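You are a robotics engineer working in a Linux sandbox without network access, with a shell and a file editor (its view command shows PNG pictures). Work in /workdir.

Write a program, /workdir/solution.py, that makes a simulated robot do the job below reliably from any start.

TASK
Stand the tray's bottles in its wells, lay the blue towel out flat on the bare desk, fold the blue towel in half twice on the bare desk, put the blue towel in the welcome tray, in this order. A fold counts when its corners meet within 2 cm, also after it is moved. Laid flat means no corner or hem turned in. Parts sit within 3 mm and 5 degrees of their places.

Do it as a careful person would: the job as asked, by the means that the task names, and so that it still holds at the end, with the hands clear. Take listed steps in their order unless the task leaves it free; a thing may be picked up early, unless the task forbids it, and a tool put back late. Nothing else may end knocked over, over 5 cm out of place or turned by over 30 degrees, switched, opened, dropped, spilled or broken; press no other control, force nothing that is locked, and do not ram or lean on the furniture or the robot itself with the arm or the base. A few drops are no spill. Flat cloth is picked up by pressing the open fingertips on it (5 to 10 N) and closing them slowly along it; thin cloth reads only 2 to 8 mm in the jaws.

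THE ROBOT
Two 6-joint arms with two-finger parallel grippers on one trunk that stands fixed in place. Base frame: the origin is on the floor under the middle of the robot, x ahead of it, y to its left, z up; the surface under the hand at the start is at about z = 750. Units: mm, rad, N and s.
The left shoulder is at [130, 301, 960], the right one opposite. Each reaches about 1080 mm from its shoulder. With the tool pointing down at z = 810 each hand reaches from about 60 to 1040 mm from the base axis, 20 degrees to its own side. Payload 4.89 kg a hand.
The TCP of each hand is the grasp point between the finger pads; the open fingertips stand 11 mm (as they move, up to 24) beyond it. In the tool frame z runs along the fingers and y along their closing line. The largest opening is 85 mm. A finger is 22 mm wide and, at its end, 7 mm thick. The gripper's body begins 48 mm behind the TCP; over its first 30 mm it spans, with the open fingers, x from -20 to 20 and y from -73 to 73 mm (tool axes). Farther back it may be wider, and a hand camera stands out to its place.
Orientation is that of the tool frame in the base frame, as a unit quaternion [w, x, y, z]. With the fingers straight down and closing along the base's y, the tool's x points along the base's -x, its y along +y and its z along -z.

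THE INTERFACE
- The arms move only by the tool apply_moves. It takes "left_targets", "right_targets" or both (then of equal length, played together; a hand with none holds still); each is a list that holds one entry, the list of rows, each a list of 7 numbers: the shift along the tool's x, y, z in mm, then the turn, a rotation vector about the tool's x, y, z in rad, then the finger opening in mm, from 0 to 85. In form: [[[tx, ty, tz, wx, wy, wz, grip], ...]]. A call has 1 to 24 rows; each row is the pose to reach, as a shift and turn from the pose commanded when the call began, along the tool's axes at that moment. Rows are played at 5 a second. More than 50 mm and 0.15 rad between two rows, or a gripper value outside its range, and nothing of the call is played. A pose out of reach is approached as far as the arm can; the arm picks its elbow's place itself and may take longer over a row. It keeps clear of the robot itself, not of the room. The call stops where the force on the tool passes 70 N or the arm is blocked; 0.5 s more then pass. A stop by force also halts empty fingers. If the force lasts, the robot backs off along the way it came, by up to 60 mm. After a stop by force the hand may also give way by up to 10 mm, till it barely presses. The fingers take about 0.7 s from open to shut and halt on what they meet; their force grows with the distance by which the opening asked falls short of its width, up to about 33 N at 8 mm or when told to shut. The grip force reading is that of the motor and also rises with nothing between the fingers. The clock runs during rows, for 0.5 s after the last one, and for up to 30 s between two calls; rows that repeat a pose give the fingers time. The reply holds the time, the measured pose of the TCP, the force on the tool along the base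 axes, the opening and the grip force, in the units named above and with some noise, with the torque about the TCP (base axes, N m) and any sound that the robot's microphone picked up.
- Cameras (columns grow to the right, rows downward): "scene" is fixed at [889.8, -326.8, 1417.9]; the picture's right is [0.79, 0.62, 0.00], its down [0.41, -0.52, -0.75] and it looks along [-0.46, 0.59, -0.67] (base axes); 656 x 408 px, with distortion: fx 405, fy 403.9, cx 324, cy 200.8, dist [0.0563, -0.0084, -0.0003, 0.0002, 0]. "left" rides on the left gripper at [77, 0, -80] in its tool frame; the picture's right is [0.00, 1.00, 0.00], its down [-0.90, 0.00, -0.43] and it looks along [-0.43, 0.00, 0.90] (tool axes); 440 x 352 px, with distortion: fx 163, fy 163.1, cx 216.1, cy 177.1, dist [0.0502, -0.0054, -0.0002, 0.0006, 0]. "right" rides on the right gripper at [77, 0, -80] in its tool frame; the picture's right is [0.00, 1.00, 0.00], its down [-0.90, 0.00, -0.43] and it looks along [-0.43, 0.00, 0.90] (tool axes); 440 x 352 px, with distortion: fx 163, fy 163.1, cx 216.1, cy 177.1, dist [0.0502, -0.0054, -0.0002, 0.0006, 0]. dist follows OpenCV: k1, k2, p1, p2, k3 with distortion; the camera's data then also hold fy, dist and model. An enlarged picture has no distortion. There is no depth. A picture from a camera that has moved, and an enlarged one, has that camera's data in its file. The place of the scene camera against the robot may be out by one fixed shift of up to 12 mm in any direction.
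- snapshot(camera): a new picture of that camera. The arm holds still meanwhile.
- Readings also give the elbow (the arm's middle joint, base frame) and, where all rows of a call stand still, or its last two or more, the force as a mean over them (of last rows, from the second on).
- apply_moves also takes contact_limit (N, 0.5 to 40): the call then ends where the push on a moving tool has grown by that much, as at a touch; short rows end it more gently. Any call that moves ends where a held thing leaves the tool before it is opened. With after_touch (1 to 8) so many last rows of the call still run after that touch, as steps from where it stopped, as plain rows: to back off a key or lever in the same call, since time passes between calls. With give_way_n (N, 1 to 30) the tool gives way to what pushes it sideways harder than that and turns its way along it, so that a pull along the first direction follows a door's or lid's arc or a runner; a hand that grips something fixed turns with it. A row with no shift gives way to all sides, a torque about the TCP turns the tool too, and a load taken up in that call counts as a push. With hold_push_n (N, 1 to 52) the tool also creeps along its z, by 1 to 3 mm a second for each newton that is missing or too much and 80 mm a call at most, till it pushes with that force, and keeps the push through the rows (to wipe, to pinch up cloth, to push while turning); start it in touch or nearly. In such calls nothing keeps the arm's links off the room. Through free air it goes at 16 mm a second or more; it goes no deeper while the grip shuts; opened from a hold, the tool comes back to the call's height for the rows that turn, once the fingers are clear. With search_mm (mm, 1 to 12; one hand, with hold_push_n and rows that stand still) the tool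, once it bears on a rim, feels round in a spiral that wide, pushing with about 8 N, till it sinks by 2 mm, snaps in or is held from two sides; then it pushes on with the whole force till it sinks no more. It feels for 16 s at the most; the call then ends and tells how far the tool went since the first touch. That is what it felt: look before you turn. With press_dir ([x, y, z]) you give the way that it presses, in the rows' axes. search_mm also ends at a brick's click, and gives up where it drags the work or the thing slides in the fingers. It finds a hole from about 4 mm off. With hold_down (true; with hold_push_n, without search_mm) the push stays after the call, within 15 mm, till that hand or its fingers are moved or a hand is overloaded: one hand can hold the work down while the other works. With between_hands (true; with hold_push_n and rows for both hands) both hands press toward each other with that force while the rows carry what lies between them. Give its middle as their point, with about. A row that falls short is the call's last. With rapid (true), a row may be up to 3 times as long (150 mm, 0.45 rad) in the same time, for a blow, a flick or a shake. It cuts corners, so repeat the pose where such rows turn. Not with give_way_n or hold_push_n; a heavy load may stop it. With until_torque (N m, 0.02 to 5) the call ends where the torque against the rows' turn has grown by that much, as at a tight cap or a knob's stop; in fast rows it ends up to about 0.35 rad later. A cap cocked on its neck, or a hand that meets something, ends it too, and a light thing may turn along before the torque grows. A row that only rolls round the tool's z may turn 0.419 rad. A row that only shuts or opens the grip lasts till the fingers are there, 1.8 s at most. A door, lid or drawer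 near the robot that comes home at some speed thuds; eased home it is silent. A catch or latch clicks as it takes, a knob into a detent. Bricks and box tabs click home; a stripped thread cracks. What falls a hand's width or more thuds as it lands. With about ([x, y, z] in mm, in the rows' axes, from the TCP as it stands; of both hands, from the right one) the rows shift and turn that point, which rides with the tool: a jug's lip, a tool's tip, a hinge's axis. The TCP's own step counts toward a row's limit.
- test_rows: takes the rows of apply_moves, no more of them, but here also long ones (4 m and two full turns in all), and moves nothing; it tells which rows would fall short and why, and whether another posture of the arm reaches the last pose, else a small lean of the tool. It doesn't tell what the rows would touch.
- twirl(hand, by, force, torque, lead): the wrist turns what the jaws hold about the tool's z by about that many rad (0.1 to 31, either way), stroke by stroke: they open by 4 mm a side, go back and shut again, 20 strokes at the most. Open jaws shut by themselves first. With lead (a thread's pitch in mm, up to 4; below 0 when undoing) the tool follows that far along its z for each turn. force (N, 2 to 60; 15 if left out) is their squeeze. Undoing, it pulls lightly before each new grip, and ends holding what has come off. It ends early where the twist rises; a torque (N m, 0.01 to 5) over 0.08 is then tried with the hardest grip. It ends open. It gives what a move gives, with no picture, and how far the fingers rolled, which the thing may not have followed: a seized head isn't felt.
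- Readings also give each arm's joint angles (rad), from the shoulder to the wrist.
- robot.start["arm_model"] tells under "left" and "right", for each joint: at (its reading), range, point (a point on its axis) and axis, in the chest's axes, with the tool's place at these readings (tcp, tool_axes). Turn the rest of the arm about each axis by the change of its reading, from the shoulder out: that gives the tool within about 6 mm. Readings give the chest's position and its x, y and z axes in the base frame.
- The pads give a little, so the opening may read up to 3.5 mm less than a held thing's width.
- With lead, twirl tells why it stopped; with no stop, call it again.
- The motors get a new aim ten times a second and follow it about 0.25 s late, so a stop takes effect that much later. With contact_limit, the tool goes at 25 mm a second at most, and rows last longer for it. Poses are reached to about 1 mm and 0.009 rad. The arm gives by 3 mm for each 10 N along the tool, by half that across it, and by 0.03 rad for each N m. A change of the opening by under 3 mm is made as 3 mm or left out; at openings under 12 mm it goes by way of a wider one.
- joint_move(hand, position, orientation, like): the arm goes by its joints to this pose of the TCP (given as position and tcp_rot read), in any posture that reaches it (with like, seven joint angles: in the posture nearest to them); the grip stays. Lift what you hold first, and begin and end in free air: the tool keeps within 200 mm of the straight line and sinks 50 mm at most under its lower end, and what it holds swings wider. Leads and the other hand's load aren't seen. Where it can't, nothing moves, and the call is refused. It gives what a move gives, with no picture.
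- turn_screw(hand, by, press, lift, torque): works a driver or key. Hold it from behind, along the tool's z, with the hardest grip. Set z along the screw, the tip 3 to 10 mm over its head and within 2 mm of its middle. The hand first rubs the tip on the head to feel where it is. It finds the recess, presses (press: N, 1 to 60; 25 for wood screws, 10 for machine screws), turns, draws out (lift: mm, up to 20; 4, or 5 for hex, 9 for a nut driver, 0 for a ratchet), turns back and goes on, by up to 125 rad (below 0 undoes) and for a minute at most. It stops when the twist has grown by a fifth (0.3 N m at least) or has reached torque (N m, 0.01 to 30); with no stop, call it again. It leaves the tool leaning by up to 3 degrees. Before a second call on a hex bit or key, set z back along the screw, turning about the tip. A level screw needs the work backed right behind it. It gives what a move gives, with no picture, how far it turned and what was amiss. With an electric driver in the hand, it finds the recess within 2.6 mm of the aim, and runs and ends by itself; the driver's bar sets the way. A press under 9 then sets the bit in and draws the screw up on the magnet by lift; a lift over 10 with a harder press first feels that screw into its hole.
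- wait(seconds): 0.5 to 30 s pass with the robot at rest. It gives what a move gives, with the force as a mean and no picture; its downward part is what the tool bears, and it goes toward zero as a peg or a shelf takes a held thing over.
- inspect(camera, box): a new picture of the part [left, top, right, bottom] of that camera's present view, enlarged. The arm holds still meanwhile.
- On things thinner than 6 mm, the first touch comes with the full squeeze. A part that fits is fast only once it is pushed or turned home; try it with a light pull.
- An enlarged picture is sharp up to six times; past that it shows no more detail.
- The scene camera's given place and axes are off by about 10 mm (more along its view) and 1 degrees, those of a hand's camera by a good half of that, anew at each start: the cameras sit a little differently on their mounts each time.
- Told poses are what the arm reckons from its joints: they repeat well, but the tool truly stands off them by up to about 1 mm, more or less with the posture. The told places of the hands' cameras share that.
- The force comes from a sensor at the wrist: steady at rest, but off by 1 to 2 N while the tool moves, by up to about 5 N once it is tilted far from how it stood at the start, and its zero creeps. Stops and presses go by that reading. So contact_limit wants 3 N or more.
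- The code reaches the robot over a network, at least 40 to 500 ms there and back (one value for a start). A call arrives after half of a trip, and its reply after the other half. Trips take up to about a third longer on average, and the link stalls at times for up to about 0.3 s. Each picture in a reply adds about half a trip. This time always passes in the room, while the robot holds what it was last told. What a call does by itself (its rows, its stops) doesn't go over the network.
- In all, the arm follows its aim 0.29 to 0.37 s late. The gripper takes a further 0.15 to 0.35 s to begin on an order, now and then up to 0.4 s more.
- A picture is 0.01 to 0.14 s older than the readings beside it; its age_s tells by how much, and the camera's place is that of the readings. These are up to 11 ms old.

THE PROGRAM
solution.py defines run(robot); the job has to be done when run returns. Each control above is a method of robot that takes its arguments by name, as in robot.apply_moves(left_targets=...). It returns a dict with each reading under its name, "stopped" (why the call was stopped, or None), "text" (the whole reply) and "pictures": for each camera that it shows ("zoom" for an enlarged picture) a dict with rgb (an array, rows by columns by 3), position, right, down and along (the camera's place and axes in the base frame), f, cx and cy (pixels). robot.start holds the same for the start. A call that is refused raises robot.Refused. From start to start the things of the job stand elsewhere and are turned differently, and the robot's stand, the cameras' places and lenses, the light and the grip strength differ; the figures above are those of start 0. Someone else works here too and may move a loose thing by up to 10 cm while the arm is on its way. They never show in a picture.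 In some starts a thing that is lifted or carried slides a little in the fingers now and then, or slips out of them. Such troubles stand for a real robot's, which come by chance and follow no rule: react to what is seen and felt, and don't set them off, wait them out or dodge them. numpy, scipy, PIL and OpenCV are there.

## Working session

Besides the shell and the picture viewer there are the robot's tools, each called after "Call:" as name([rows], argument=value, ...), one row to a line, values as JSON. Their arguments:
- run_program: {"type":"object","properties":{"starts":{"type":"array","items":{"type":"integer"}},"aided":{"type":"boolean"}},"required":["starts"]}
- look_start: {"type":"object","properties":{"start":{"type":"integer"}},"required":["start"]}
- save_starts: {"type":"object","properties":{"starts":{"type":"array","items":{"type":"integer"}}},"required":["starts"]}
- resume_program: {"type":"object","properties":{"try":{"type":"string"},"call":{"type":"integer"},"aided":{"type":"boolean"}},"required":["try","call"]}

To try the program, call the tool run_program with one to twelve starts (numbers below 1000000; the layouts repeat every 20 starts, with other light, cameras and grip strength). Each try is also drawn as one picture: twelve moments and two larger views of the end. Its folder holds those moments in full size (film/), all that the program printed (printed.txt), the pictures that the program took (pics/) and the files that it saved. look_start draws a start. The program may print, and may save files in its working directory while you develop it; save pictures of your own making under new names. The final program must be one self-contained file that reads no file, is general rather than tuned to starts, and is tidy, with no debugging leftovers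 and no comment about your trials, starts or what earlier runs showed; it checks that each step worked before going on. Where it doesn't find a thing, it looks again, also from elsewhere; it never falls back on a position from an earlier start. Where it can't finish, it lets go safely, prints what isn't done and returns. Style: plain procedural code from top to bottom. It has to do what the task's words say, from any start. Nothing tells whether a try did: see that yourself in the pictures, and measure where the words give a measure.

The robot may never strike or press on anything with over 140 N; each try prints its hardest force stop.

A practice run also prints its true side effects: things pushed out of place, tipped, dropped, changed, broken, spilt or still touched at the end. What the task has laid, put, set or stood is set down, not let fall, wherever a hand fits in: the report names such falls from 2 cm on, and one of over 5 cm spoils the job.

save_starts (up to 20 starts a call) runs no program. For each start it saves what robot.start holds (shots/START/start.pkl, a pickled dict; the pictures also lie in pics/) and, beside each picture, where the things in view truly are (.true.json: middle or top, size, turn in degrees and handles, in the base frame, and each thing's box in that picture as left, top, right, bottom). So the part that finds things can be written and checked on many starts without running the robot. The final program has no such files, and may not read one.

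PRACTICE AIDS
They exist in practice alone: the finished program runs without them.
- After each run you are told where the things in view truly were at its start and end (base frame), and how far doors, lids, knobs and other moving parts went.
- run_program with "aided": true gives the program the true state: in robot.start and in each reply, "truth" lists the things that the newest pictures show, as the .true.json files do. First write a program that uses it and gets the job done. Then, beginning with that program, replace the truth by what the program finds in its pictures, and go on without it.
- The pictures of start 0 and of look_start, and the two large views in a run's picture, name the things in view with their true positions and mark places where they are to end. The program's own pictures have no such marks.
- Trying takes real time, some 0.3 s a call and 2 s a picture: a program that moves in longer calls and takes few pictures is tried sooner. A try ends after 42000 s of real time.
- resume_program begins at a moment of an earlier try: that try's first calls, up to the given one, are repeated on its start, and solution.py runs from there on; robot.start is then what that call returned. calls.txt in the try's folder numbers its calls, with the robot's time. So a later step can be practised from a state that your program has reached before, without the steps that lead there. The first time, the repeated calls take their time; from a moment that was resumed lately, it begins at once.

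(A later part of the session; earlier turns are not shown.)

```bash
cd /workdir && cat src/c_tray.py src/d_bottles.py
```

```text
# ---------------------------------------------------------------- the tray and the desk

def overview(h, xy):
    travel({h: [rise(h, 900), (at(xy, 1120), down(0, 0.15), 85)]}, rest=1)
    return picture(h, [65, 5, 375, 253])


def standing_bottles(pic):
    return [on_level(pic, cap, CAP_LEVEL) for cap in caps(pic)]


def wells_in(pic):
    """The row of wells, whether they are empty or hold a bottle."""
    return row_of_three(empty_wells(pic) + standing_bottles(pic))


def search_wells():
    for xy in ((590, 30), (590, 240), (590, -170), (500, 130), (680, 130), (500, -80), (680, -80)):
        pic = overview("right", xy)
        wells = wells_in(pic)
        if wells is not None:
            return wells
    raise Trouble("the tray's wells were not found")


def calibrate():
    """Finds how each hand camera sits on its mount, from pictures of the wells taken from several sides."""
    for _ in range(3):
        wells, views = search_wells(), []
        for h in ("right", "left"):
            for yaw, lean, distance in ((0, 0.26, 350), (-1.3, 0.26, 250), (0, 0.45, 260), (0, 0, 240), (1.3, 0.26, 250)):
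                try:
                    pic = look_at(h, at(wells[1], TRAY_RIM), distance, 90, yaw, lean)
                except Trouble:
                    continue
                row = row_of_three(empty_wells(pic))
                if row is not None:
                    views.append((h, pic, project(pic, at(row, WELL_MOUTH))))
            park(h)

        def misfit(v):
            fixes = {"left": v[:6], "right": v[6:12]}
            gaps = [2 * (on_level(corrected(pic, fixes[h]), pixels, WELL_MOUTH + v[12]).ravel() - v[13:]) for h, pic, pixels in views]
            return np.r_[np.concatenate(gaps), v[:12] / 4, 2 * v[12], 3 * (norm(v[13:15] - v[17:]) - 2 * WELL_PITCH)]

        if all(sum(view[0] == h for view in views) >= 3 for h in HANDS):
            fit = least_squares(misfit, np.r_[np.zeros(13), wells.ravel()], loss="soft_l1")
            log("calibrate", len(views), str(fit.x[:13].round(1).tolist()), np.abs(fit.fun[:-14]).max().round(1))  # dev
            if np.abs(fit.fun[:-14]).max() < 6:
                hand["left"]["fix"], hand["right"]["fix"] = fit.x[:6], fit.x[6:12]
                return fit.x[13:].reshape(3, 2)
    raise Trouble("the pictures of the wells do not agree")


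def note_tray(wells, axis):
    """Notes where the tray stands; axis points roughly from its wells to its middle."""
    square = across(unit(wells[2] - wells[0]))
    axis = square * np.sign(square @ axis)
    middle = wells.mean(0) + WELLS_FROM_MIDDLE * axis
    reach = np.abs(np.c_[axis, across(axis)]) @ TRAY_HALF
    world["tray"] = {"wells": wells, "axis": axis, "middle": middle, "low": middle - reach, "high": middle + reach}
    world["tray_end"] = max(middle[1] + reach[1], wells[:, 1].max() + 78)


def find_tray(wells):
    """Notes the tray; its compartment lies on the side of the wells where the bottles are."""
    pic = look_at("right", at(wells[1], TRAY_RIM), 380, 140)
    offsets = on_level(pic, np.argwhere(bottle_masks(pic)[0])[:, ::-1], TRAY_RIM) - wells[1]
    axis = across(unit(wells[2] - wells[0]))
    near = (np.abs(offsets @ across(axis)) < 120) & (np.abs(offsets @ axis) < 320)
    if not near.any():
        raise Trouble("no bottles were seen in the tray")
    note_tray(wells, axis * np.median(offsets[near] @ axis))


def desk_edge(pic, axis, span, stretch):
    """The coordinate, within span along this base axis, of the clearest straight edge that runs over the stretch."""
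    ours, others = np.arange(*span, 1.0), np.arange(*stretch, 5.0)
    grid = np.stack(np.meshgrid(ours, others, indexing="ij"), -1)
    grid = at(grid[..., ::-1] if axis else grid, DESK)
    red, green, blue = (np.log(sample(pic, c, grid) + 8) for c in channels(pic))
    steps = [gaussian_filter1d(layer, 3, axis=0, order=1, mode="nearest") for layer in (green - blue, (red + green) / 4)]
    strength = np.abs(np.median(np.sum(steps, axis=0) * in_view(pic, grid, 3), axis=1))
    return ours[strength.argmax()] if strength.max() > 0.012 else None


def find_desk():
    """Notes the desk's front edge and its end at the wall."""
    low, high = world["tray"]["low"], world["tray"]["high"]
    for y in (400, 300, 480):
        pic = overview("left", (low[0] + 190, high[1] + y))
        front = desk_edge(pic, 0, (low[0] - 130, low[0] + 20), (high[1] + 30, high[1] + 480))
        wall = desk_edge(pic, 1, (high[1] + 440, high[1] + 800), (low[0] + 20, low[0] + 300))
        if front and wall:
            world.update(front=front, wall=wall)
            return
    raise Trouble("the desk's edges were not found")


# ---------------------------------------------------------------- the bottles

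def look_at_tray():
    """Notes where the tray is now; gives its empty wells and the bottles that are not in a well."""
    for attempt in range(4):
        axis = world["tray"]["axis"]
        if attempt:
            note_tray(search_wells(), axis)
        pic = look_at("right", at(world["tray"]["middle"] - 15 * axis, 840), 280 + 30 * attempt, 105 + 12 * attempt)
        wells = wells_in(pic)
        if wells is not None:
            note_tray(wells, axis)
            bottles = standing_bottles(pic)
            empty = [well for well in wells if all(norm(well - bottle) > 10 for bottle in bottles)]
            loose = [bottle for bottle in bottles if norm(wells - bottle).min() > 10]
            log("tray", rel(wells[1]), "loose", rel(loose) if loose else "", "empty", len(empty), tray_truth(wells, bottles))  # dev
            if len(loose) >= len(empty) or loose and attempt > 1:
                return empty, loose
    raise Trouble("a bottle or the tray was not found")


def lying_bottle(pic, cap):
    """The middle of the bottle with this cap and the way from its foot to its cap, if it lies on its side."""
    red, _, blue = channels(pic)
    green, level = bottle_masks(pic)[0], TRAY_FLOOR + 22
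    top = on_level(pic, cap, level)
    ways = toward(np.linspace(0, 2 * np.pi, 180, endpoint=False)).T

    def share(mask, distances):
        patch = np.array(list(product(distances, np.linspace(-12, 12, 9))))
        points = top - patch[:, :1] * ways[:, None] + patch[:, 1:] * across(ways)[:, None]
        return sample(pic, mask.astype(float), at(points, level)).mean(1)

    shoulder, label = share(green, [14, 17]), share(~green & (red < 1.85 * blue), [32, 42])
    foot = share(green, [60, 65, 70]) * (shoulder > 0.4) * (label > 0.6)
    if foot.max() < 0.5:
        return None
    way = unit(ways[foot > 0.8 * foot.max()].sum(0))
    return top - 35 * way, way


def open_and_rise():
    """Opens the right hand a little and draws it back along its fingers."""
    p, R = hand["right"]["p"], hand["right"]["R"]
    move("right", grip=46, rest=3)
    travel({"right": [(p - 70 * R[:, 2], None, None)]}, speed=100)
    travel({"right": [rise("right", 900)]})


def grip_bottle():
    """Shuts the right hand; it opens again unless it then holds something as wide as a bottle."""
    move("right", grip=0, rest=2)
    log("grip", hands())  # dev
    if abs(hand["right"]["opening"] - BOTTLE_WIDTH) > 4:
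        raise Trouble("the jaws missed the bottle")


def take_standing(pic, bottle, others):
    """Grips a standing bottle, with the fingers as far from the other bottles and the towel as they can be."""
    cloth = towel_mask(pic).astype(float)

    def room(yaw):
        fingers = bottle + np.linspace(-60, 60, 13)[:, None] * across(toward(yaw))
        walls = np.abs((fingers[3:-3] - compartment()) @ tray_axes()) - COMPARTMENT_HALF
        gap = min([norm(fingers - other).min() for other in others] + [45])
        return gap - 30 * sample(pic, cloth, at(fingers[3:-3], 790)).max() - 10 * (walls.max() > -5) - 4 * abs(yaw)

    yaw = max(np.linspace(-1.4, 1.2, 14), key=room)
    travel({"right": [(at(bottle, 900), down(yaw), 52), (at(bottle, 880), None, None)]}, rest=1)
    if all(norm(seen - bottle) > 11 for seen in standing_bottles(picture("right", [150, 130, 290, 242]))):
        raise Moved("the bottle is no longer where it was")
    if touch_down("right", TRAY_FLOOR + BOTTLE_GRIP) and hand["right"]["p"][2] > TRAY_FLOOR + BOTTLE_GRIP + 6:
        raise Trouble("a finger met something beside the bottle")
    grip_bottle()


def take_lying(middle, R):
    """Grips a lying bottle; one that lies against the tray's wall is first rolled off it."""
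    tips = at(middle, TRAY_FLOOR + 2) + [0, 0, 11 * np.hypot(*R[:2, 2])] - 12 * R[:, 2] + 11 * R[2, 2] * -UP
    travel({"right": [rise("right", 900), (at(tips, 900), R, 46), (tips + 45 * UP, None, None)]})
    for _ in range(3):
        touch_down("right", tips[2] - 9)
        if hand["right"]["p"][2] < tips[2] + 6:
            break
        inward = R[:, 1] * np.sign(R[:2, 1] @ (compartment() - middle))
        move("right", hand["right"]["p"] + 3 * UP + 9 * inward, speed=25)
    move("right", hand["right"]["p"] + 2 * UP)
    grip_bottle()


def free_spots(others):
    """Places in the compartment, those with the most room first."""
    spots = [compartment() + tray_axes() @ offset for offset in product((-55, -25, 0, 25, 55), (-45, 0, 45))]
    return sorted(spots, key=lambda s: norm(s - compartment()) / 4 - min([norm(s - other) for other in others] + [110]))


def set_down_at(spot, R):
    """Lifts the held bottle over the rim, turns it and lowers it till it touches."""
    travel({"right": [(at(hand["right"]["p"], 855), None, None), (at(spot, 855), R, None)]}, speed=120)
    touch_down("right", TRAY_FLOOR + 15)
    open_and_rise()


def stand_up(middle, way, others):
    """Takes a lying bottle aslant and stands it; where it lies awkwardly, lays it handier first."""
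    slant = down(heading(way), 0.85, heading(-way))
    grip = at(middle + 6 * way, TRAY_FLOOR + 25)
    if reaches("right", grip + 120 * UP, slant) and fits("right", grip, slant, others) and abs(heading(way) + 0.5) < 1.6:
        for spot, yaw in product(free_spots(others), (0, -0.5, 0.5, -1)):
            R, p = down(yaw, np.pi / 2 - 0.85, yaw), at(spot, TRAY_FLOOR + 48)
            if fits("right", p + 4 * UP, R, others):
                take_lying(grip[:2], slant)
                return set_down_at(spot, R)
    handy = heading(world["tray"]["axis"] * -np.sign(world["tray"]["axis"][1]))
    turn = wrap(handy - heading(way))
    yaw = min((wrap(heading(way), np.pi) + k * np.pi for k in (-1, 0, 1)), key=lambda y: abs(y + turn / 2 + 0.3))
    take_lying(middle, down(np.clip(yaw, -2, 1.6)))
    set_down_at(free_spots(others)[0], down(np.clip(yaw + turn, -2, 1.6)))


def held_well(pic):
    """Whether the bottle's foot shows where it should under the jaws."""
    depths = np.arange(10, 100.0)
    front = hand["right"]["p"] + at([BOTTLE_WIDTH / 2, 0], depths) @ hand["right"]["R"].T
    green = depths[sample(pic, bottle_masks(pic)[0].astype(float), front) > 0.5]
    log("held", green.max() if len(green) else None, held_truth())  # dev
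    return len(green) > 0 and abs(green.max() + 1 - BOTTLE_GRIP) < 10 and hand["right"]["opening"] > BOTTLE_WIDTH - 2


def carry_to(well, others):
    """Brings the held bottle beside the well and looks at both; gives the well's middle, or None if either has shifted."""
    axis = world["tray"]["axis"]
    start, beside = hand["right"]["p"][:2], well + 56 * axis
    crowded = any(norm(np.linspace(start, beside, 20) - other).min() < 62 for other in others)
    z = TRAY_FLOOR + BOTTLE_GRIP + (100 if crowded else 55)
    R = down(wrap(heading(axis) - np.pi / 2, np.pi))
    travel({"right": [(at(start, z), None, None), (at(beside, z), R, None)]}, speed=120, rest=1)
    pic = picture("right", [116, 105, 316, 265])
    seen = [w for w in empty_wells(pic) if norm(w - well) < 12]
    log("well seen", [(w - well).round(1) for w in seen], hands())  # dev
    return seen[0] if held_well(pic) and seen else None


def seat_bottle(well):
    """Lowers the held bottle into the well, letting the well's mouth guide it; False if it stays outside."""
    over, seated = TRAY_RIM + BOTTLE_GRIP + 14, TRAY_RIM + tip_length(BOTTLE_WIDTH) + 2
    for miss in ([0, 0], [3.5, 0], [-3.5, 0], [0, 3.5], [0, -3.5]):
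        travel({"right": [rise("right", over), (at(well + miss, max(over, hand["right"]["p"][2])), None, None)]}, speed=80, rest=1)
        if touch_down("right", seated):
            route({"right": [(None, None, None)]}, rest=12, hold_push_n=6, give_way_n=1)
        log("seat", hands(), held_truth())  # dev
        if hand["right"]["opening"] < BOTTLE_WIDTH - 2:
            return False
        if hand["right"]["p"][2] < seated + 5:
            move("right", at(hand["right"]["p"], seated + 1))
            return True
    return False


def put_bottle_back(others):
    """Stands the held bottle in the compartment, wherever the tray is now."""
    travel({"right": [rise("right", 880)]}, speed=120)
    if hand["right"]["opening"] > 10:
        wells = wells_in(overview("left", world["tray"]["middle"] + [40, 290]))
        park("left")
        if wells is not None:
            note_tray(wells, world["tray"]["axis"])
        spot = min(free_spots(others)[:4], key=lambda s: norm(s - hand["right"]["p"][:2]))
        move("right", at(spot, 880), speed=120)
        touch_down("right", TRAY_FLOOR + 35)


def stand_bottles():
    """Stands the bottles in the wells, the far well first, till a picture shows a cap over each well."""
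    make_way("right")
    for _ in range(30):
        empty, loose = look_at_tray()
        if not empty:
            return
        loose.sort(key=lambda b: (b - empty[-1]) @ world["tray"]["axis"])
        pic = look_at("right", at(loose[0], CAP_LEVEL), 190, 95)
        free = [cap for cap in caps(pic) if norm(world["tray"]["wells"] - on_level(pic, cap, CAP_LEVEL)).min() > 10]
        cap = min(free, key=lambda c: norm(on_level(pic, c, CAP_LEVEL) - loose[0]), default=None)
        if cap is None:
            continue
        try:
            lying = lying_bottle(pic, cap)
            if lying:
                log("lying", rel(lying[0]), lying[1].round(2))  # dev
                stand_up(*lying, loose[1:])
                continue
            take_standing(pic, on_level(pic, cap, CAP_LEVEL), loose[1:])
            well = carry_to(empty[-1], loose[1:])
            if well is None or not seat_bottle(well):
                put_bottle_back(loose[1:])
        except Trouble as trouble:
            log("trouble", trouble)  # dev
        open_and_rise()
    raise Trouble("not every well holds a bottle")
```

```bash
cd /workdir && cat src/g_fold.py src/h_run.py; cat dev/b.sh dev/hooks.py dev/folds.py dev/sub.py dev/lib.py dev/l.sh
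```

```text
# ---------------------------------------------------------------- folding, and into the tray

def midline_poses(outline):
    """Poses that pinch the towel at the middles of its short sides; None unless it lies flat along the bare desk."""
    if not (lies_flat(outline) and on_bare_desk(outline)):
        return None
    corners = as_rectangle(outline)[0]
    a, b = (corners[0] + corners[3]) / 2, (corners[1] + corners[2]) / 2
    along = unit(b - a)
    return pair_poses(a + 18 * along + [CREEP, 0], b - 18 * along + [CREEP, 0], 36) if abs(along[1]) > 0.9 else None


def fold_frame(outline, way):
    """The middle of the folded towel, its long axis that points about this way, and its length."""
    corners = as_rectangle(outline)[0]
    along = unit(corners[1] + corners[2] - corners[0] - corners[3])
    axes = np.c_[along, across(along)] * np.sign(along @ way)
    local = (outline - corners.mean(0)) @ axes
    ends, sides = local[np.abs(local[:, 1]) < 30, 0], local[np.abs(local[:, 0]) < 30, 1]
    return corners.mean(0) + axes @ [ends.max() + ends.min(), sides.max() + sides.min()] / 2, axes[:, 0], np.ptp(ends)


def check_size(outline, long, short, leeway, trouble):
    """Raises this trouble unless the outline fills a rectangle of about this size."""
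    sides = sorted(cv2.minAreaRect(outline.astype(np.float32))[1], reverse=True)
    log("size", np.round(sides), round(area(outline) / long / short, 2))  # dev
    if np.abs(np.subtract(sides, (long, short))).max() > leeway or area(outline) < 0.88 * long * short:
        raise Trouble(trouble)


def first_fold():
    """Lifts the towel by its midline, so that its halves hang together, and lays them down to one side."""
    poses = midline_poses(survey())
    if not poses:
        raise Trouble("the towel no longer lies flat")
    pinch(poses, 36)
    span = norm(fingertips("left")[:2] - fingertips("right")[:2])
    lift(HANDS, DESK + 170)
    end = on_desk(75, 45)
    lay_down({"right": end, "left": end + [0, span]}, toward(np.pi), 133)
    let_go(HANDS, 36, toward(np.pi))


def trail(tip, way, end, axis):
    """The (point, way) steps that draw a folded towel from tip to end, so that it swings in behind and lies along the axis."""
    steps, drag = [], tip - 120 * way
    while (end - tip) @ axis > 8 and len(steps) < 70:
        aim = end - max((end - drag) @ axis - 220, 0) * axis
        tip = tip + 16 * toward(heading(way) + np.clip(3 * wrap(heading(aim - drag) - heading(way)), -1.3, 1.3))
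        way = unit(tip - drag)
        drag = tip - 120 * way
        steps.append((tip, way))
    return steps


def slanted(h, tip, way, lean):
    """The pose with the shut fingertips at this point and the hand leaning ahead along the way, its jaws closing along it."""
    R = down(heading(way) + SIDE[h] * np.pi / 2, lean, heading(-way))
    return tip - tip_length(0) * R[:, 2], R


def draw(h, steps, lean):
    """Draws the held fold through (point, way) steps, the hand leaning ahead this much, or as far as there is room."""
    leans = [next((less for less in np.arange(lean, -0.7, -0.05) if fits(h, *slanted(h, *step, less))), None) for step in steps]
    if None in leans:
        raise Trouble("there is no room for the hand on the towel's way")
    leans = [min(other + 0.08 * abs(i - j) for j, other in enumerate(leans)) for i in range(len(leans))]
    log("leans", np.round(leans[::3], 2).tolist())  # dev
    travel({h: [(*slanted(h, *step, lean), None) for step, lean in zip(steps, leans)]}, speed=120)
    check_held([h])


def sweep_shut(p, R, width, side):
    """Rows that shut the left hand's jaws while the finger on this side stays where it is."""
    openings = np.r_[width, np.linspace(width, 0, 13), 0, 0]
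    return [(p + side * (width - max(opening, 7)) / 2 * R[:, 1], R, opening) for opening in openings]


def second_fold():
    """Pinches both layers at the right end, and lays that end on the left one."""
    outline = survey(on_desk(140, 225), DESK + 7)
    dev_strip(outline)  # dev
    check_size(outline, TOWEL_LONG, TOWEL_SHORT / 2, 14, "the first fold is askew")
    first, last = far_corners(outline)
    way = unit(last - first)
    start, end = first + 56 * way + 58 * across(way), last - 64 * way + 54 * across(way)
    R = down(heading(way) - np.pi / 2, 0.12, heading(way))
    p = at(start, DESK + 10) - tip_length(62) * R[:, 2] - 31 * R[:, 1]
    hover({"left": (p, R)}, 62)
    move("left", p + 15 * UP)
    touch_down("left", p[2] - 10)
    play({"left": sweep_shut(hand["left"]["p"], R, 62, 1)}, hold_push_n=7, press_dir=(-R[2]).tolist())
    log("pinch", hands())  # dev
    if hand["left"]["opening"] < 6:
        raise Trouble("the jaws did not catch both layers")
    lean = next((lean for lean in (0.3, 0.2, 0.1) if fits("left", *slanted("left", at(end + 10 * way, DESK + 27), -way, -lean))), 0)
    arc = [slanted("left", at(start + part * (end - start), DESK + z), -way, -lean * part) + (None,)
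           for part, z in ((0.08, 50), (0.25, 105), (0.5, 140), (0.8, 84), (1, 27))]
    travel({"left": arc}, speed=100, rest=1)
    log("hold", hands())  # dev
    move("left", grip=40, rest=3)
    move("left", *slanted("left", at(end + 65 * way, DESK + 27), -way, 0.25 - lean), speed=60)


def hem_corner(outline, way):
    """The far corner at the end that this way points to."""
    return outline[np.argmax(outline @ (way - across(way)))]


def look_at_hems(target):
    """A slanted close-up of the folded towel's corner."""
    views = [(yaw, lean) for lean in (-0.28, -0.2, -0.12, 0) for yaw in (-2.0, -1.8, -1.6)]
    return look_at("left", target, 190, 62, *next((view for view in views if fits("left", *view_pose(target, 190, *view))), views[-1]))


def top_corner(pic, corner, way, z):
    """The top layer's corner: slanted rays from within the towel meet its border first, which is followed till it turns or ends."""
    alongs, sides = np.arange(-75, 25, 0.33)[:, None, None], np.arange(26, -50, -0.33)[:, None]
    rays = corner + alongs * way + (sides - alongs / 2) * across(way)
    size = pic["f"] / norm(pic["position"] - at(corner, z))
    sharpness = size * gaussian_gradient_magnitude(np.log(channels(pic)[2] + 8), 0.5 * size, mode="nearest")
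    edges = (sample(pic, sharpness, at(rays, z)) > 0.11) & in_view(pic, at(rays, z), 4)
    edges[-1] = True
    first = median_filter(edges.argmax(0), 15, mode="nearest")
    count = np.r_[first[3:] - first[:-3] > 9, True].argmax() + 1
    dev_border(rays[first, np.arange(len(first))], count, sharpness)  # dev
    return hem_corner(rays[np.minimum(first[:count] + 5, len(rays) - 1), np.arange(count)], way)


def draw_top_layer(corner, way, shift, deeper):
    """Pinches the top layer's end beside this corner of it, shifts it, and pats it down."""
    R = down(heading(way) - np.pi / 2)
    p = at(corner - 10 * way + 40 * across(way), DESK + 17.5 - deeper + tip_length(40))
    hover({"left": (p, R)}, 40)
    move("left", p, speed=60)
    play({"left": [(q + (tip_length(opening) - tip_length(40)) * UP, R, opening) for q, _, opening in sweep_shut(p, R, 40, -1)]})
    log("top layer", hands(), D["last"]["left_force"])  # dev
    p = hand["left"]["p"]
    travel({"left": [(p + at(part * shift, z), None, None) for part, z in ((0, 25), (1, 25), (1, 4))]}, speed=60)
    move("left", grip=40, rest=3)
    pat = corner + shift - 14 * way + 18 * across(way)
    travel({"left": [(p + at(shift + 20 * way, 20), None, None), (at(pat, 840), None, None), (at(pat, 815), None, 0)]}, speed=80, rest=3)
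    touch_down("left", DESK + 20, 12)


def upright(p, way):
    """The left hand pointing down with its jaws across the way, its camera on the side where there is room."""
    R = down(heading(way) - np.pi)
    return R if fits("left", p, R) else down(heading(way))


def pat_corner(corner, way, floor):
    """Presses the tip of the top layer, which tends to stand up, onto the others."""
    spots = [at(corner + out * (0.7 * way - across(way)), floor + 20 + tip_length(0)) for out in (0, 5)]
    R = upright(spots[-1] - 10 * UP, way)
    hover({"left": (spots[0], R)}, 0)
    for spot in spots:
        while not room_for_fingers(spot[:2], R, 0) and norm(spot[:2] - corner) < 15:
            spot = spot - at(way, 0)
        travel({"left": [rise("left", spot[2] + 15), (spot + 15 * UP, None, None)]}, speed=100)
        touch_down("left", floor + 15, 14)


def stroke_top_layer(corner, way, shift, deeper):
    """Slides the top layer over the others, which the tray's wall holds back; a long stroke is firm, to take the next layer along."""
    p = at(corner - 25 * way + 44 * across(way), TRAY_FLOOR + 15 + tip_length(50))
    R = upright(p + at(shift, 0), way)
    hover({"left": (p, R)}, 50)
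    move("left", p + 25 * UP)
    touch_down("left", TRAY_FLOOR + 10, 3)
    move("left", hand["left"]["p"] + (-1 if norm(shift) > 24 else 1.6 - deeper) * UP, rest=2)
    move("left", hand["left"]["p"] + at(shift, 0), speed=40, rest=2)
    log("stroked", shift.round(), deeper, hands(), D["last"]["left_force"])  # dev


def layer_corners(outline, floor):
    """The corner of the lower layers, that of the top layer, and the way from the last fold to them."""
    way = fold_frame(outline, toward(np.pi / 2))[1]
    corner = hem_corner(outline, way)
    pic = look_at_hems(at(corner - 20 * way + 15 * across(way), floor + 20))
    log("CV", "desk" if floor == DESK else "tray", D["n"] - 1, *np.round(corner, 1), *np.round(way, 4), floor + 20)  # dev
    seen = towel_outline(pic, floor + 4, 8)
    if seen is None or norm(hem_corner(seen, way) - corner) > 32:
        raise Moved("the towel is no longer where it was")
    corner = hem_corner(seen, way)
    top = top_corner(pic, corner, way, floor + 26)
    dev_stack(corner, top, way, floor)  # dev
    return corner, top, way


def bring_corners_together(look, floor, shift_top_layer, gain):
    """Brings the top layer up to the corner of the others: it runs round the outside of the fold, and so lags behind."""
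    gap, deeper = np.inf, 0.0
    for attempt in range(14):
        corner, top, way = layer_corners(look(), floor)
        shift = corner + 4 * across(way) - top
        if norm(shift) < np.interp(attempt, [4, 10], [7.5, 16]):
            return pat_corner(top, way, floor)
        if norm(shift) > gap - 3:
            deeper = min(deeper + 0.8, 1.6)
        gap = norm(shift)
        shift_top_layer(top, way, shift * min(gain, 25 / gap), deeper)
    raise Trouble("the towel's corners do not meet")


def folded_on_desk():
    outline = survey(on_desk(140, 320), DESK + 12)
    fold_report("FOLD2", outline, toward(-np.pi / 2))  # dev
    check_size(outline, TOWEL_LONG / 2, TOWEL_SHORT / 2, 18, "the second fold is askew")
    return outline


def even_out_on_desk():
    bring_corners_together(folded_on_desk, DESK, draw_top_layer, 1.0)


def take_by_fold(h, fold, way):
    """Slides one finger of the slanted hand under the last fold, and grips it."""
    for lean in (0.87, 0.77, 0.67):
        R = slanted(h, np.zeros(3), way, lean)[1]
        lower_tip = tip_length(44) * R[:, 2] - 29 * R[:, 1] * np.sign(R[2, 1])
        start = at(fold + 24 * way, DESK + 1.5) - lower_tip
        if fits(h, start + 75 * UP, R) and fits(h, start + 8 * UP, R):
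            break
    else:
        raise Trouble("the folded towel lies out of reach")
    hover({h: (start, R)}, 44)
    move(h, start + 15 * UP)
    touch_down(h, start[2] - 6)
    move(h, hand[h]["p"] + 2 * UP)
    move(h, hand[h]["p"] - at(30 * way, 0), speed=40)
    move(h, grip=0, rest=2)
    log("fold gripped", hands(), towel_truth())  # dev
    check_held([h])


def put_in_tray():
    """Draws the towel by its fold over the tray's rim, and high over the bottles if they stand in its way."""
    axis = world["tray"]["axis"]
    inward = -axis * np.sign(axis[1])
    over_bottles = inward @ axis > 0
    heights = ([0, 15, 55, 290, 400], [41, 65, 135, 135, 40]) if over_bottles else ([0, 30, 290, 330], [41, 55, 55, 28])
    middle, way, length = fold_frame(folded_on_desk(), inward)
    take_by_fold("left", middle + length / 2 * way, way)
    end = compartment() + (67 if over_bottles else 63) * inward
    steps = trail(fingertips("left")[:2], way, end, inward)[:-1] + [(end, inward)]
    draw("left", [(at(tip, DESK + np.interp((end - tip) @ inward, *heights)), way) for tip, way in steps], 0.87)
    move("left", grip=28, rest=3)
    along = hand["left"]["R"][:, 2]
    move("left", *slanted("left", fingertips("left") - 60 * along, inward, min(np.arccos(-along[2]), 0.55)), speed=80)
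    travel({"left": [rise("left", 950)]})


def folded_in_tray():
    outline = survey(compartment(), TRAY_FLOOR + 12)
    fold_report("TRAY", outline, toward(-np.pi / 2))  # dev
    log("in tray", ((as_rectangle(outline)[0] - compartment()) @ tray_axes()).round().tolist())  # dev
    check_size(outline, TOWEL_LONG / 2, TOWEL_SHORT / 2, 30, "the towel has come unfolded")
    if np.any(np.abs((outline - compartment()) @ tray_axes()) > COMPARTMENT_HALF + 6):
        raise Trouble("the towel lies on the tray's rim")
    return outline


def even_out_in_tray():
    bring_corners_together(folded_in_tray, TRAY_FLOOR, stroke_top_layer, 1.3)
    folded_in_tray()


# ---------------------------------------------------------------- the job

def look_around():
    park("left")
    find_tray(calibrate())
    park("right")
    find_desk()


def run(robot):
    world["robot"] = robot
    read(robot.start)
    for h in HANDS:
        hand[h]["grip"] = 85
    tasks = ["stand the bottles in the wells", "lay the towel out flat", "fold the towel twice", "put the towel in the tray"]
    steps = [(0, look_around), (0, stand_bottles), (1, lay_out_flat), (2, first_fold), (2, second_fold), (2, even_out_on_desk),
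             (3, stand_bottles), (3, put_in_tray), (3, stand_bottles), (3, even_out_in_tray)]
    done, troubles = 0, 0
    done = dev_begin(robot)  # dev
    while done < len(steps) and troubles < 8:
        try:
            log("===", steps[done][1].__name__, D["n"] - 1)  # dev
            steps[done][1]()
            done += 1
        except Trouble as trouble:
            print("Setback:", trouble)
            log("SETBACK", trouble, hands())  # dev
            put_towel_down()
            troubles += 1
            troubles += D.get("impatience", 0) * (not isinstance(trouble, Moved))  # dev
            done = done if isinstance(trouble, Moved) else min(done, 2)
    route({h: [rise(h, 1000)] for h in HANDS})
    print("Done." if done == len(steps) else "Not done: " + ", ".join(tasks[steps[done][0]:]))
#!/bin/bash
# dev/b.sh "params" [extra files]
cd /workdir; echo -e "\nP = dict($1)" > /tmp/p.py; shift
dev/mk.sh src/*.py dev/hooks.py dev/folds.py /tmp/p.py "$@"


import pickle, time
D = {"n": 0, "log": open("log.txt", "w"), "t": 0}

def log(*a):
    D["log"].write(f"{D['t']:.0f} " + " ".join(str(x) for x in a) + "\n"); D["log"].flush()

def rel(P):
    P = np.array(P, float)
    P[..., 0] -= world.get("front", 0); P[..., 1] -= world.get("tray_end", 0)
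    return str(P.round().astype(int).tolist()).replace(" ", "")

def dev_read(reply):
    D["n"] += 1
    D["t"] = reply.get("t", D["t"])
    if reply.get("truth"):
        D["truth"] = reply["truth"]
    if reply.get("stopped") and "changed by as much" not in reply["stopped"]:
        log("STOP", reply["stopped"][:150], hands())
    D["last"] = reply

def hands():
    return " ".join(f"{h[0]}{rel(hand[h]['p'])}o={hand[h]['opening']}" for h in HANDS)

def dev_keep(h, pic):
    pickle.dump((pic, D.get("truth"), {h: dict(hand[h]) for h in HANDS}, {k: v for k, v in world.items() if k != "robot"}), open(f"{D['n'] - 1:03d}_{h[0]}.pkl", "wb"))

def truth(name):
    return [t for t in D.get("truth", []) if t["name"] == name]

def towel_truth():
    t = truth("blue towel")
    if not t: return ""
    c = np.array(t[0]['own_corners'])
    d = norm(c[:, None] - c)
    extra = f" SPREAD {d.max():.0f}" if d.max() < 80 else f" PAIRS {np.sort(d, 1)[:, 1].max():.0f}" if np.sort(d, 1)[:, 1].max() < 50 else ""
    return f"open {t[0]['lies_open']} top {t[0]['top_z']:.0f} {rel(c)}{extra}"

def tray_truth(wells, bottles):
    T = [t for t in truth("welcome tray") if "centre" in t]
    out = ""
    if T:
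        a = np.radians(T[0]["yaw"]); c = np.array(T[0]["centre"][:2]) + 132 * toward(a)
        out += f"wellerr {(wells.mean(0) - c).round(1)}"
        W = [c + k * 63 * across(toward(a)) for k in (-1, 0, 1)]
        for t in truth("mouthwash bottle"):
            p = np.array(t["centre"][:2])
            e = min([b - p for b in bottles], key=norm).round() if bottles else None
            out += f" | z{t['centre'][2]:.0f} t{t['tilt']} w{min(norm(w - p) for w in W):.0f}"
    return out

def held_truth():
    T = truth("mouthwash bottle")
    if not T: return ""
    b = min(T, key=lambda t: norm(np.array(t["centre"][:2]) - hand["right"]["p"][:2]))
    return f"held {(np.array(b['centre']) - hand['right']['p']).round()} tilt {b['tilt']}"

def fold_report(tag, outline, way):
    middle, along, length = fold_frame(outline, way)
    local = (outline - middle) @ np.c_[along, across(along)]
    widths = [round(np.ptp(local[np.abs(local[:, 0] - s * (length / 2 - 25)) < 10, 1])) for s in (-1, 0, 1)]
    extra = ""
    if truth("blue towel"):
        c = np.array(truth("blue towel")[0]["own_corners"]); c = c[np.argsort(c[:, 2])]
        l = (c[:, :2] - middle) @ np.c_[along, across(along)]
        if tag == "FOLD1":
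            ends = [l[l[:, 0] * s > 0] for s in (-1, 1)]
            extra = "top-bottom " + " ".join(str((e[-1] - e[0]).round().astype(int).tolist()) for e in ends if len(e))
        else:
            d = l - l.mean(0)
            extra = f"along {d[:, 0].round().astype(int).tolist()} across {d[:, 1].round().astype(int).tolist()} XY {norm(l[:, None] - l).max():.0f} 3D {norm(c[:, None] - c).max():.0f}"
        extra += f" z {(c[:, 2] - 750).astype(int).tolist()}"
    log(tag, f"call {D['n'] - 1} len {length:.0f} widths {widths} sides {as_rectangle(outline)[1].round().astype(int).tolist()} area {area(outline) / TOWEL_LONG / TOWEL_SHORT:.3f}", extra)

def dev_border(*a):
    D["border"] = a

def cview(tag, corner, way, z, yaw):
    look_at("left", at(corner - 15 * way - [15, 0], z), 190, 55, yaw, -0.28)
    log("CV", tag, D["n"] - 1, *np.round(corner, 1), *np.round(way, 4), z)

def dev_strip(outline):
    fold_report("FOLD1", outline, toward(np.pi / 2))
    if P.get("f1"):
        first, last = far_corners(outline)
        way = unit(last - first)
        cview("f1r", first, -way, DESK + 8, 2.2)
        cview("f1l", last, way, DESK + 8, -2.0)

def dev_stack(base, top, way, floor):
    A = np.c_[way, across(way)]
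    out = ""
    if truth("blue towel"):
        c = np.array(truth("blue towel")[0]["own_corners"]); c = c[np.argsort(c[:, 2])]
        out = f"true {((c[:, :2] - base) @ A).round().astype(int).tolist()} z {(c[:, 2] - floor).round().astype(int).tolist()} XY {norm(c[:, None, :2] - c[:, :2]).max():.0f} 3D {norm(c[:, None] - c).max():.0f}"
    log("STACK", ((top - base) @ A).round().astype(int).tolist(), out)

def dev_begin(robot):
    globals()["PATIENCE"] = P.get("patience", PATIENCE)
    D["impatience"] = P.get("impatience", 0)
    if not P.get("pkl"):
        return 0
    p = np.array(robot.start["left_position"]); q = np.array(robot.start["right_position"])
    def d(f):
        hd = pickle.load(open(f, "rb"))[2]
        return norm(hd["left"]["p"] - p) + norm(hd["right"]["p"] - q)
    pic, tr, hd, w = pickle.load(open(min(["/workdir/runs/" + f for f in P["pkl"].split()], key=d), "rb"))
    world.update(w)
    for h in HANDS:
        hand[h]["grip"] = 85 if hand[h]["opening"] > 20 else 0
        hand[h]["fix"] = hd[h]["fix"]
    return P["step"]
def sub(f,a,b):
    f='/workdir/'+f; s=open(f).read(); assert s.count(a)>=1,(f,a); open(f,'w').write(s.replace(a,b))
def swap(f,start,end,new):
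    f='/workdir/'+f; s=open(f).read(); a=s.index(start); b=s.index(end,a+1) if end else len(s); open(f,'w').write(s[:a]+new+s[b:])
def redef(f,new):
    import re
    name=re.match(r'def (\w+)\(',new).group(1)
    f='/workdir/src/'+f; s=open(f).read(); a=s.index('def '+name+'(')
    m=re.search(r'\n\n\n',s[a:]); b=a+m.start()+1 if m else len(s)
    open(f,'w').write(s[:a]+new+s[b:])
import os,sys,glob,pickle,numpy as np,cv2
sys.path.insert(0,'/workdir/dev')
os.chdir('/tmp')
exec(''.join(open(f).read() for f in sorted(glob.glob('/workdir/src/*.py'))+['/workdir/dev/hooks.py']))
os.chdir('/workdir')
from lay import lay
np.set_printoptions(precision=1,suppress=True,linewidth=200)
def load(f): return pickle.load(open(f,'rb'))
def set_layout(s):
    f,Y0,w,tr,cs,d=lay(s)
    u = toward(np.radians(tr["yaw"])); v = across(u) * np.sign(across(u)[0])
    note_tray(np.array([tr["centre"][:2] + 132 * u + k * 63 * v for k in (-1, 0, 1)]), -u)
    world.update(front=d[0] - 225, wall=d[1] + 642)
#!/bin/bash
cd /workdir; for d in runs/$1*; do echo "## $d"; sed -n "/${2:-.}/,\$p" $d/log.txt | grep -v " still \| survey \| CV \| leans \| taut\|flat?\| lag \| size \| hold \| squeeze \| tray \[[0-9]\|=== stand" | sed 's/sides \[[^]]*\] //; s/ r\[[^ ]*o=85.[0-9]//' | cut -c1-${3:-150} | grep -v "pinch.*r\["; done
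```

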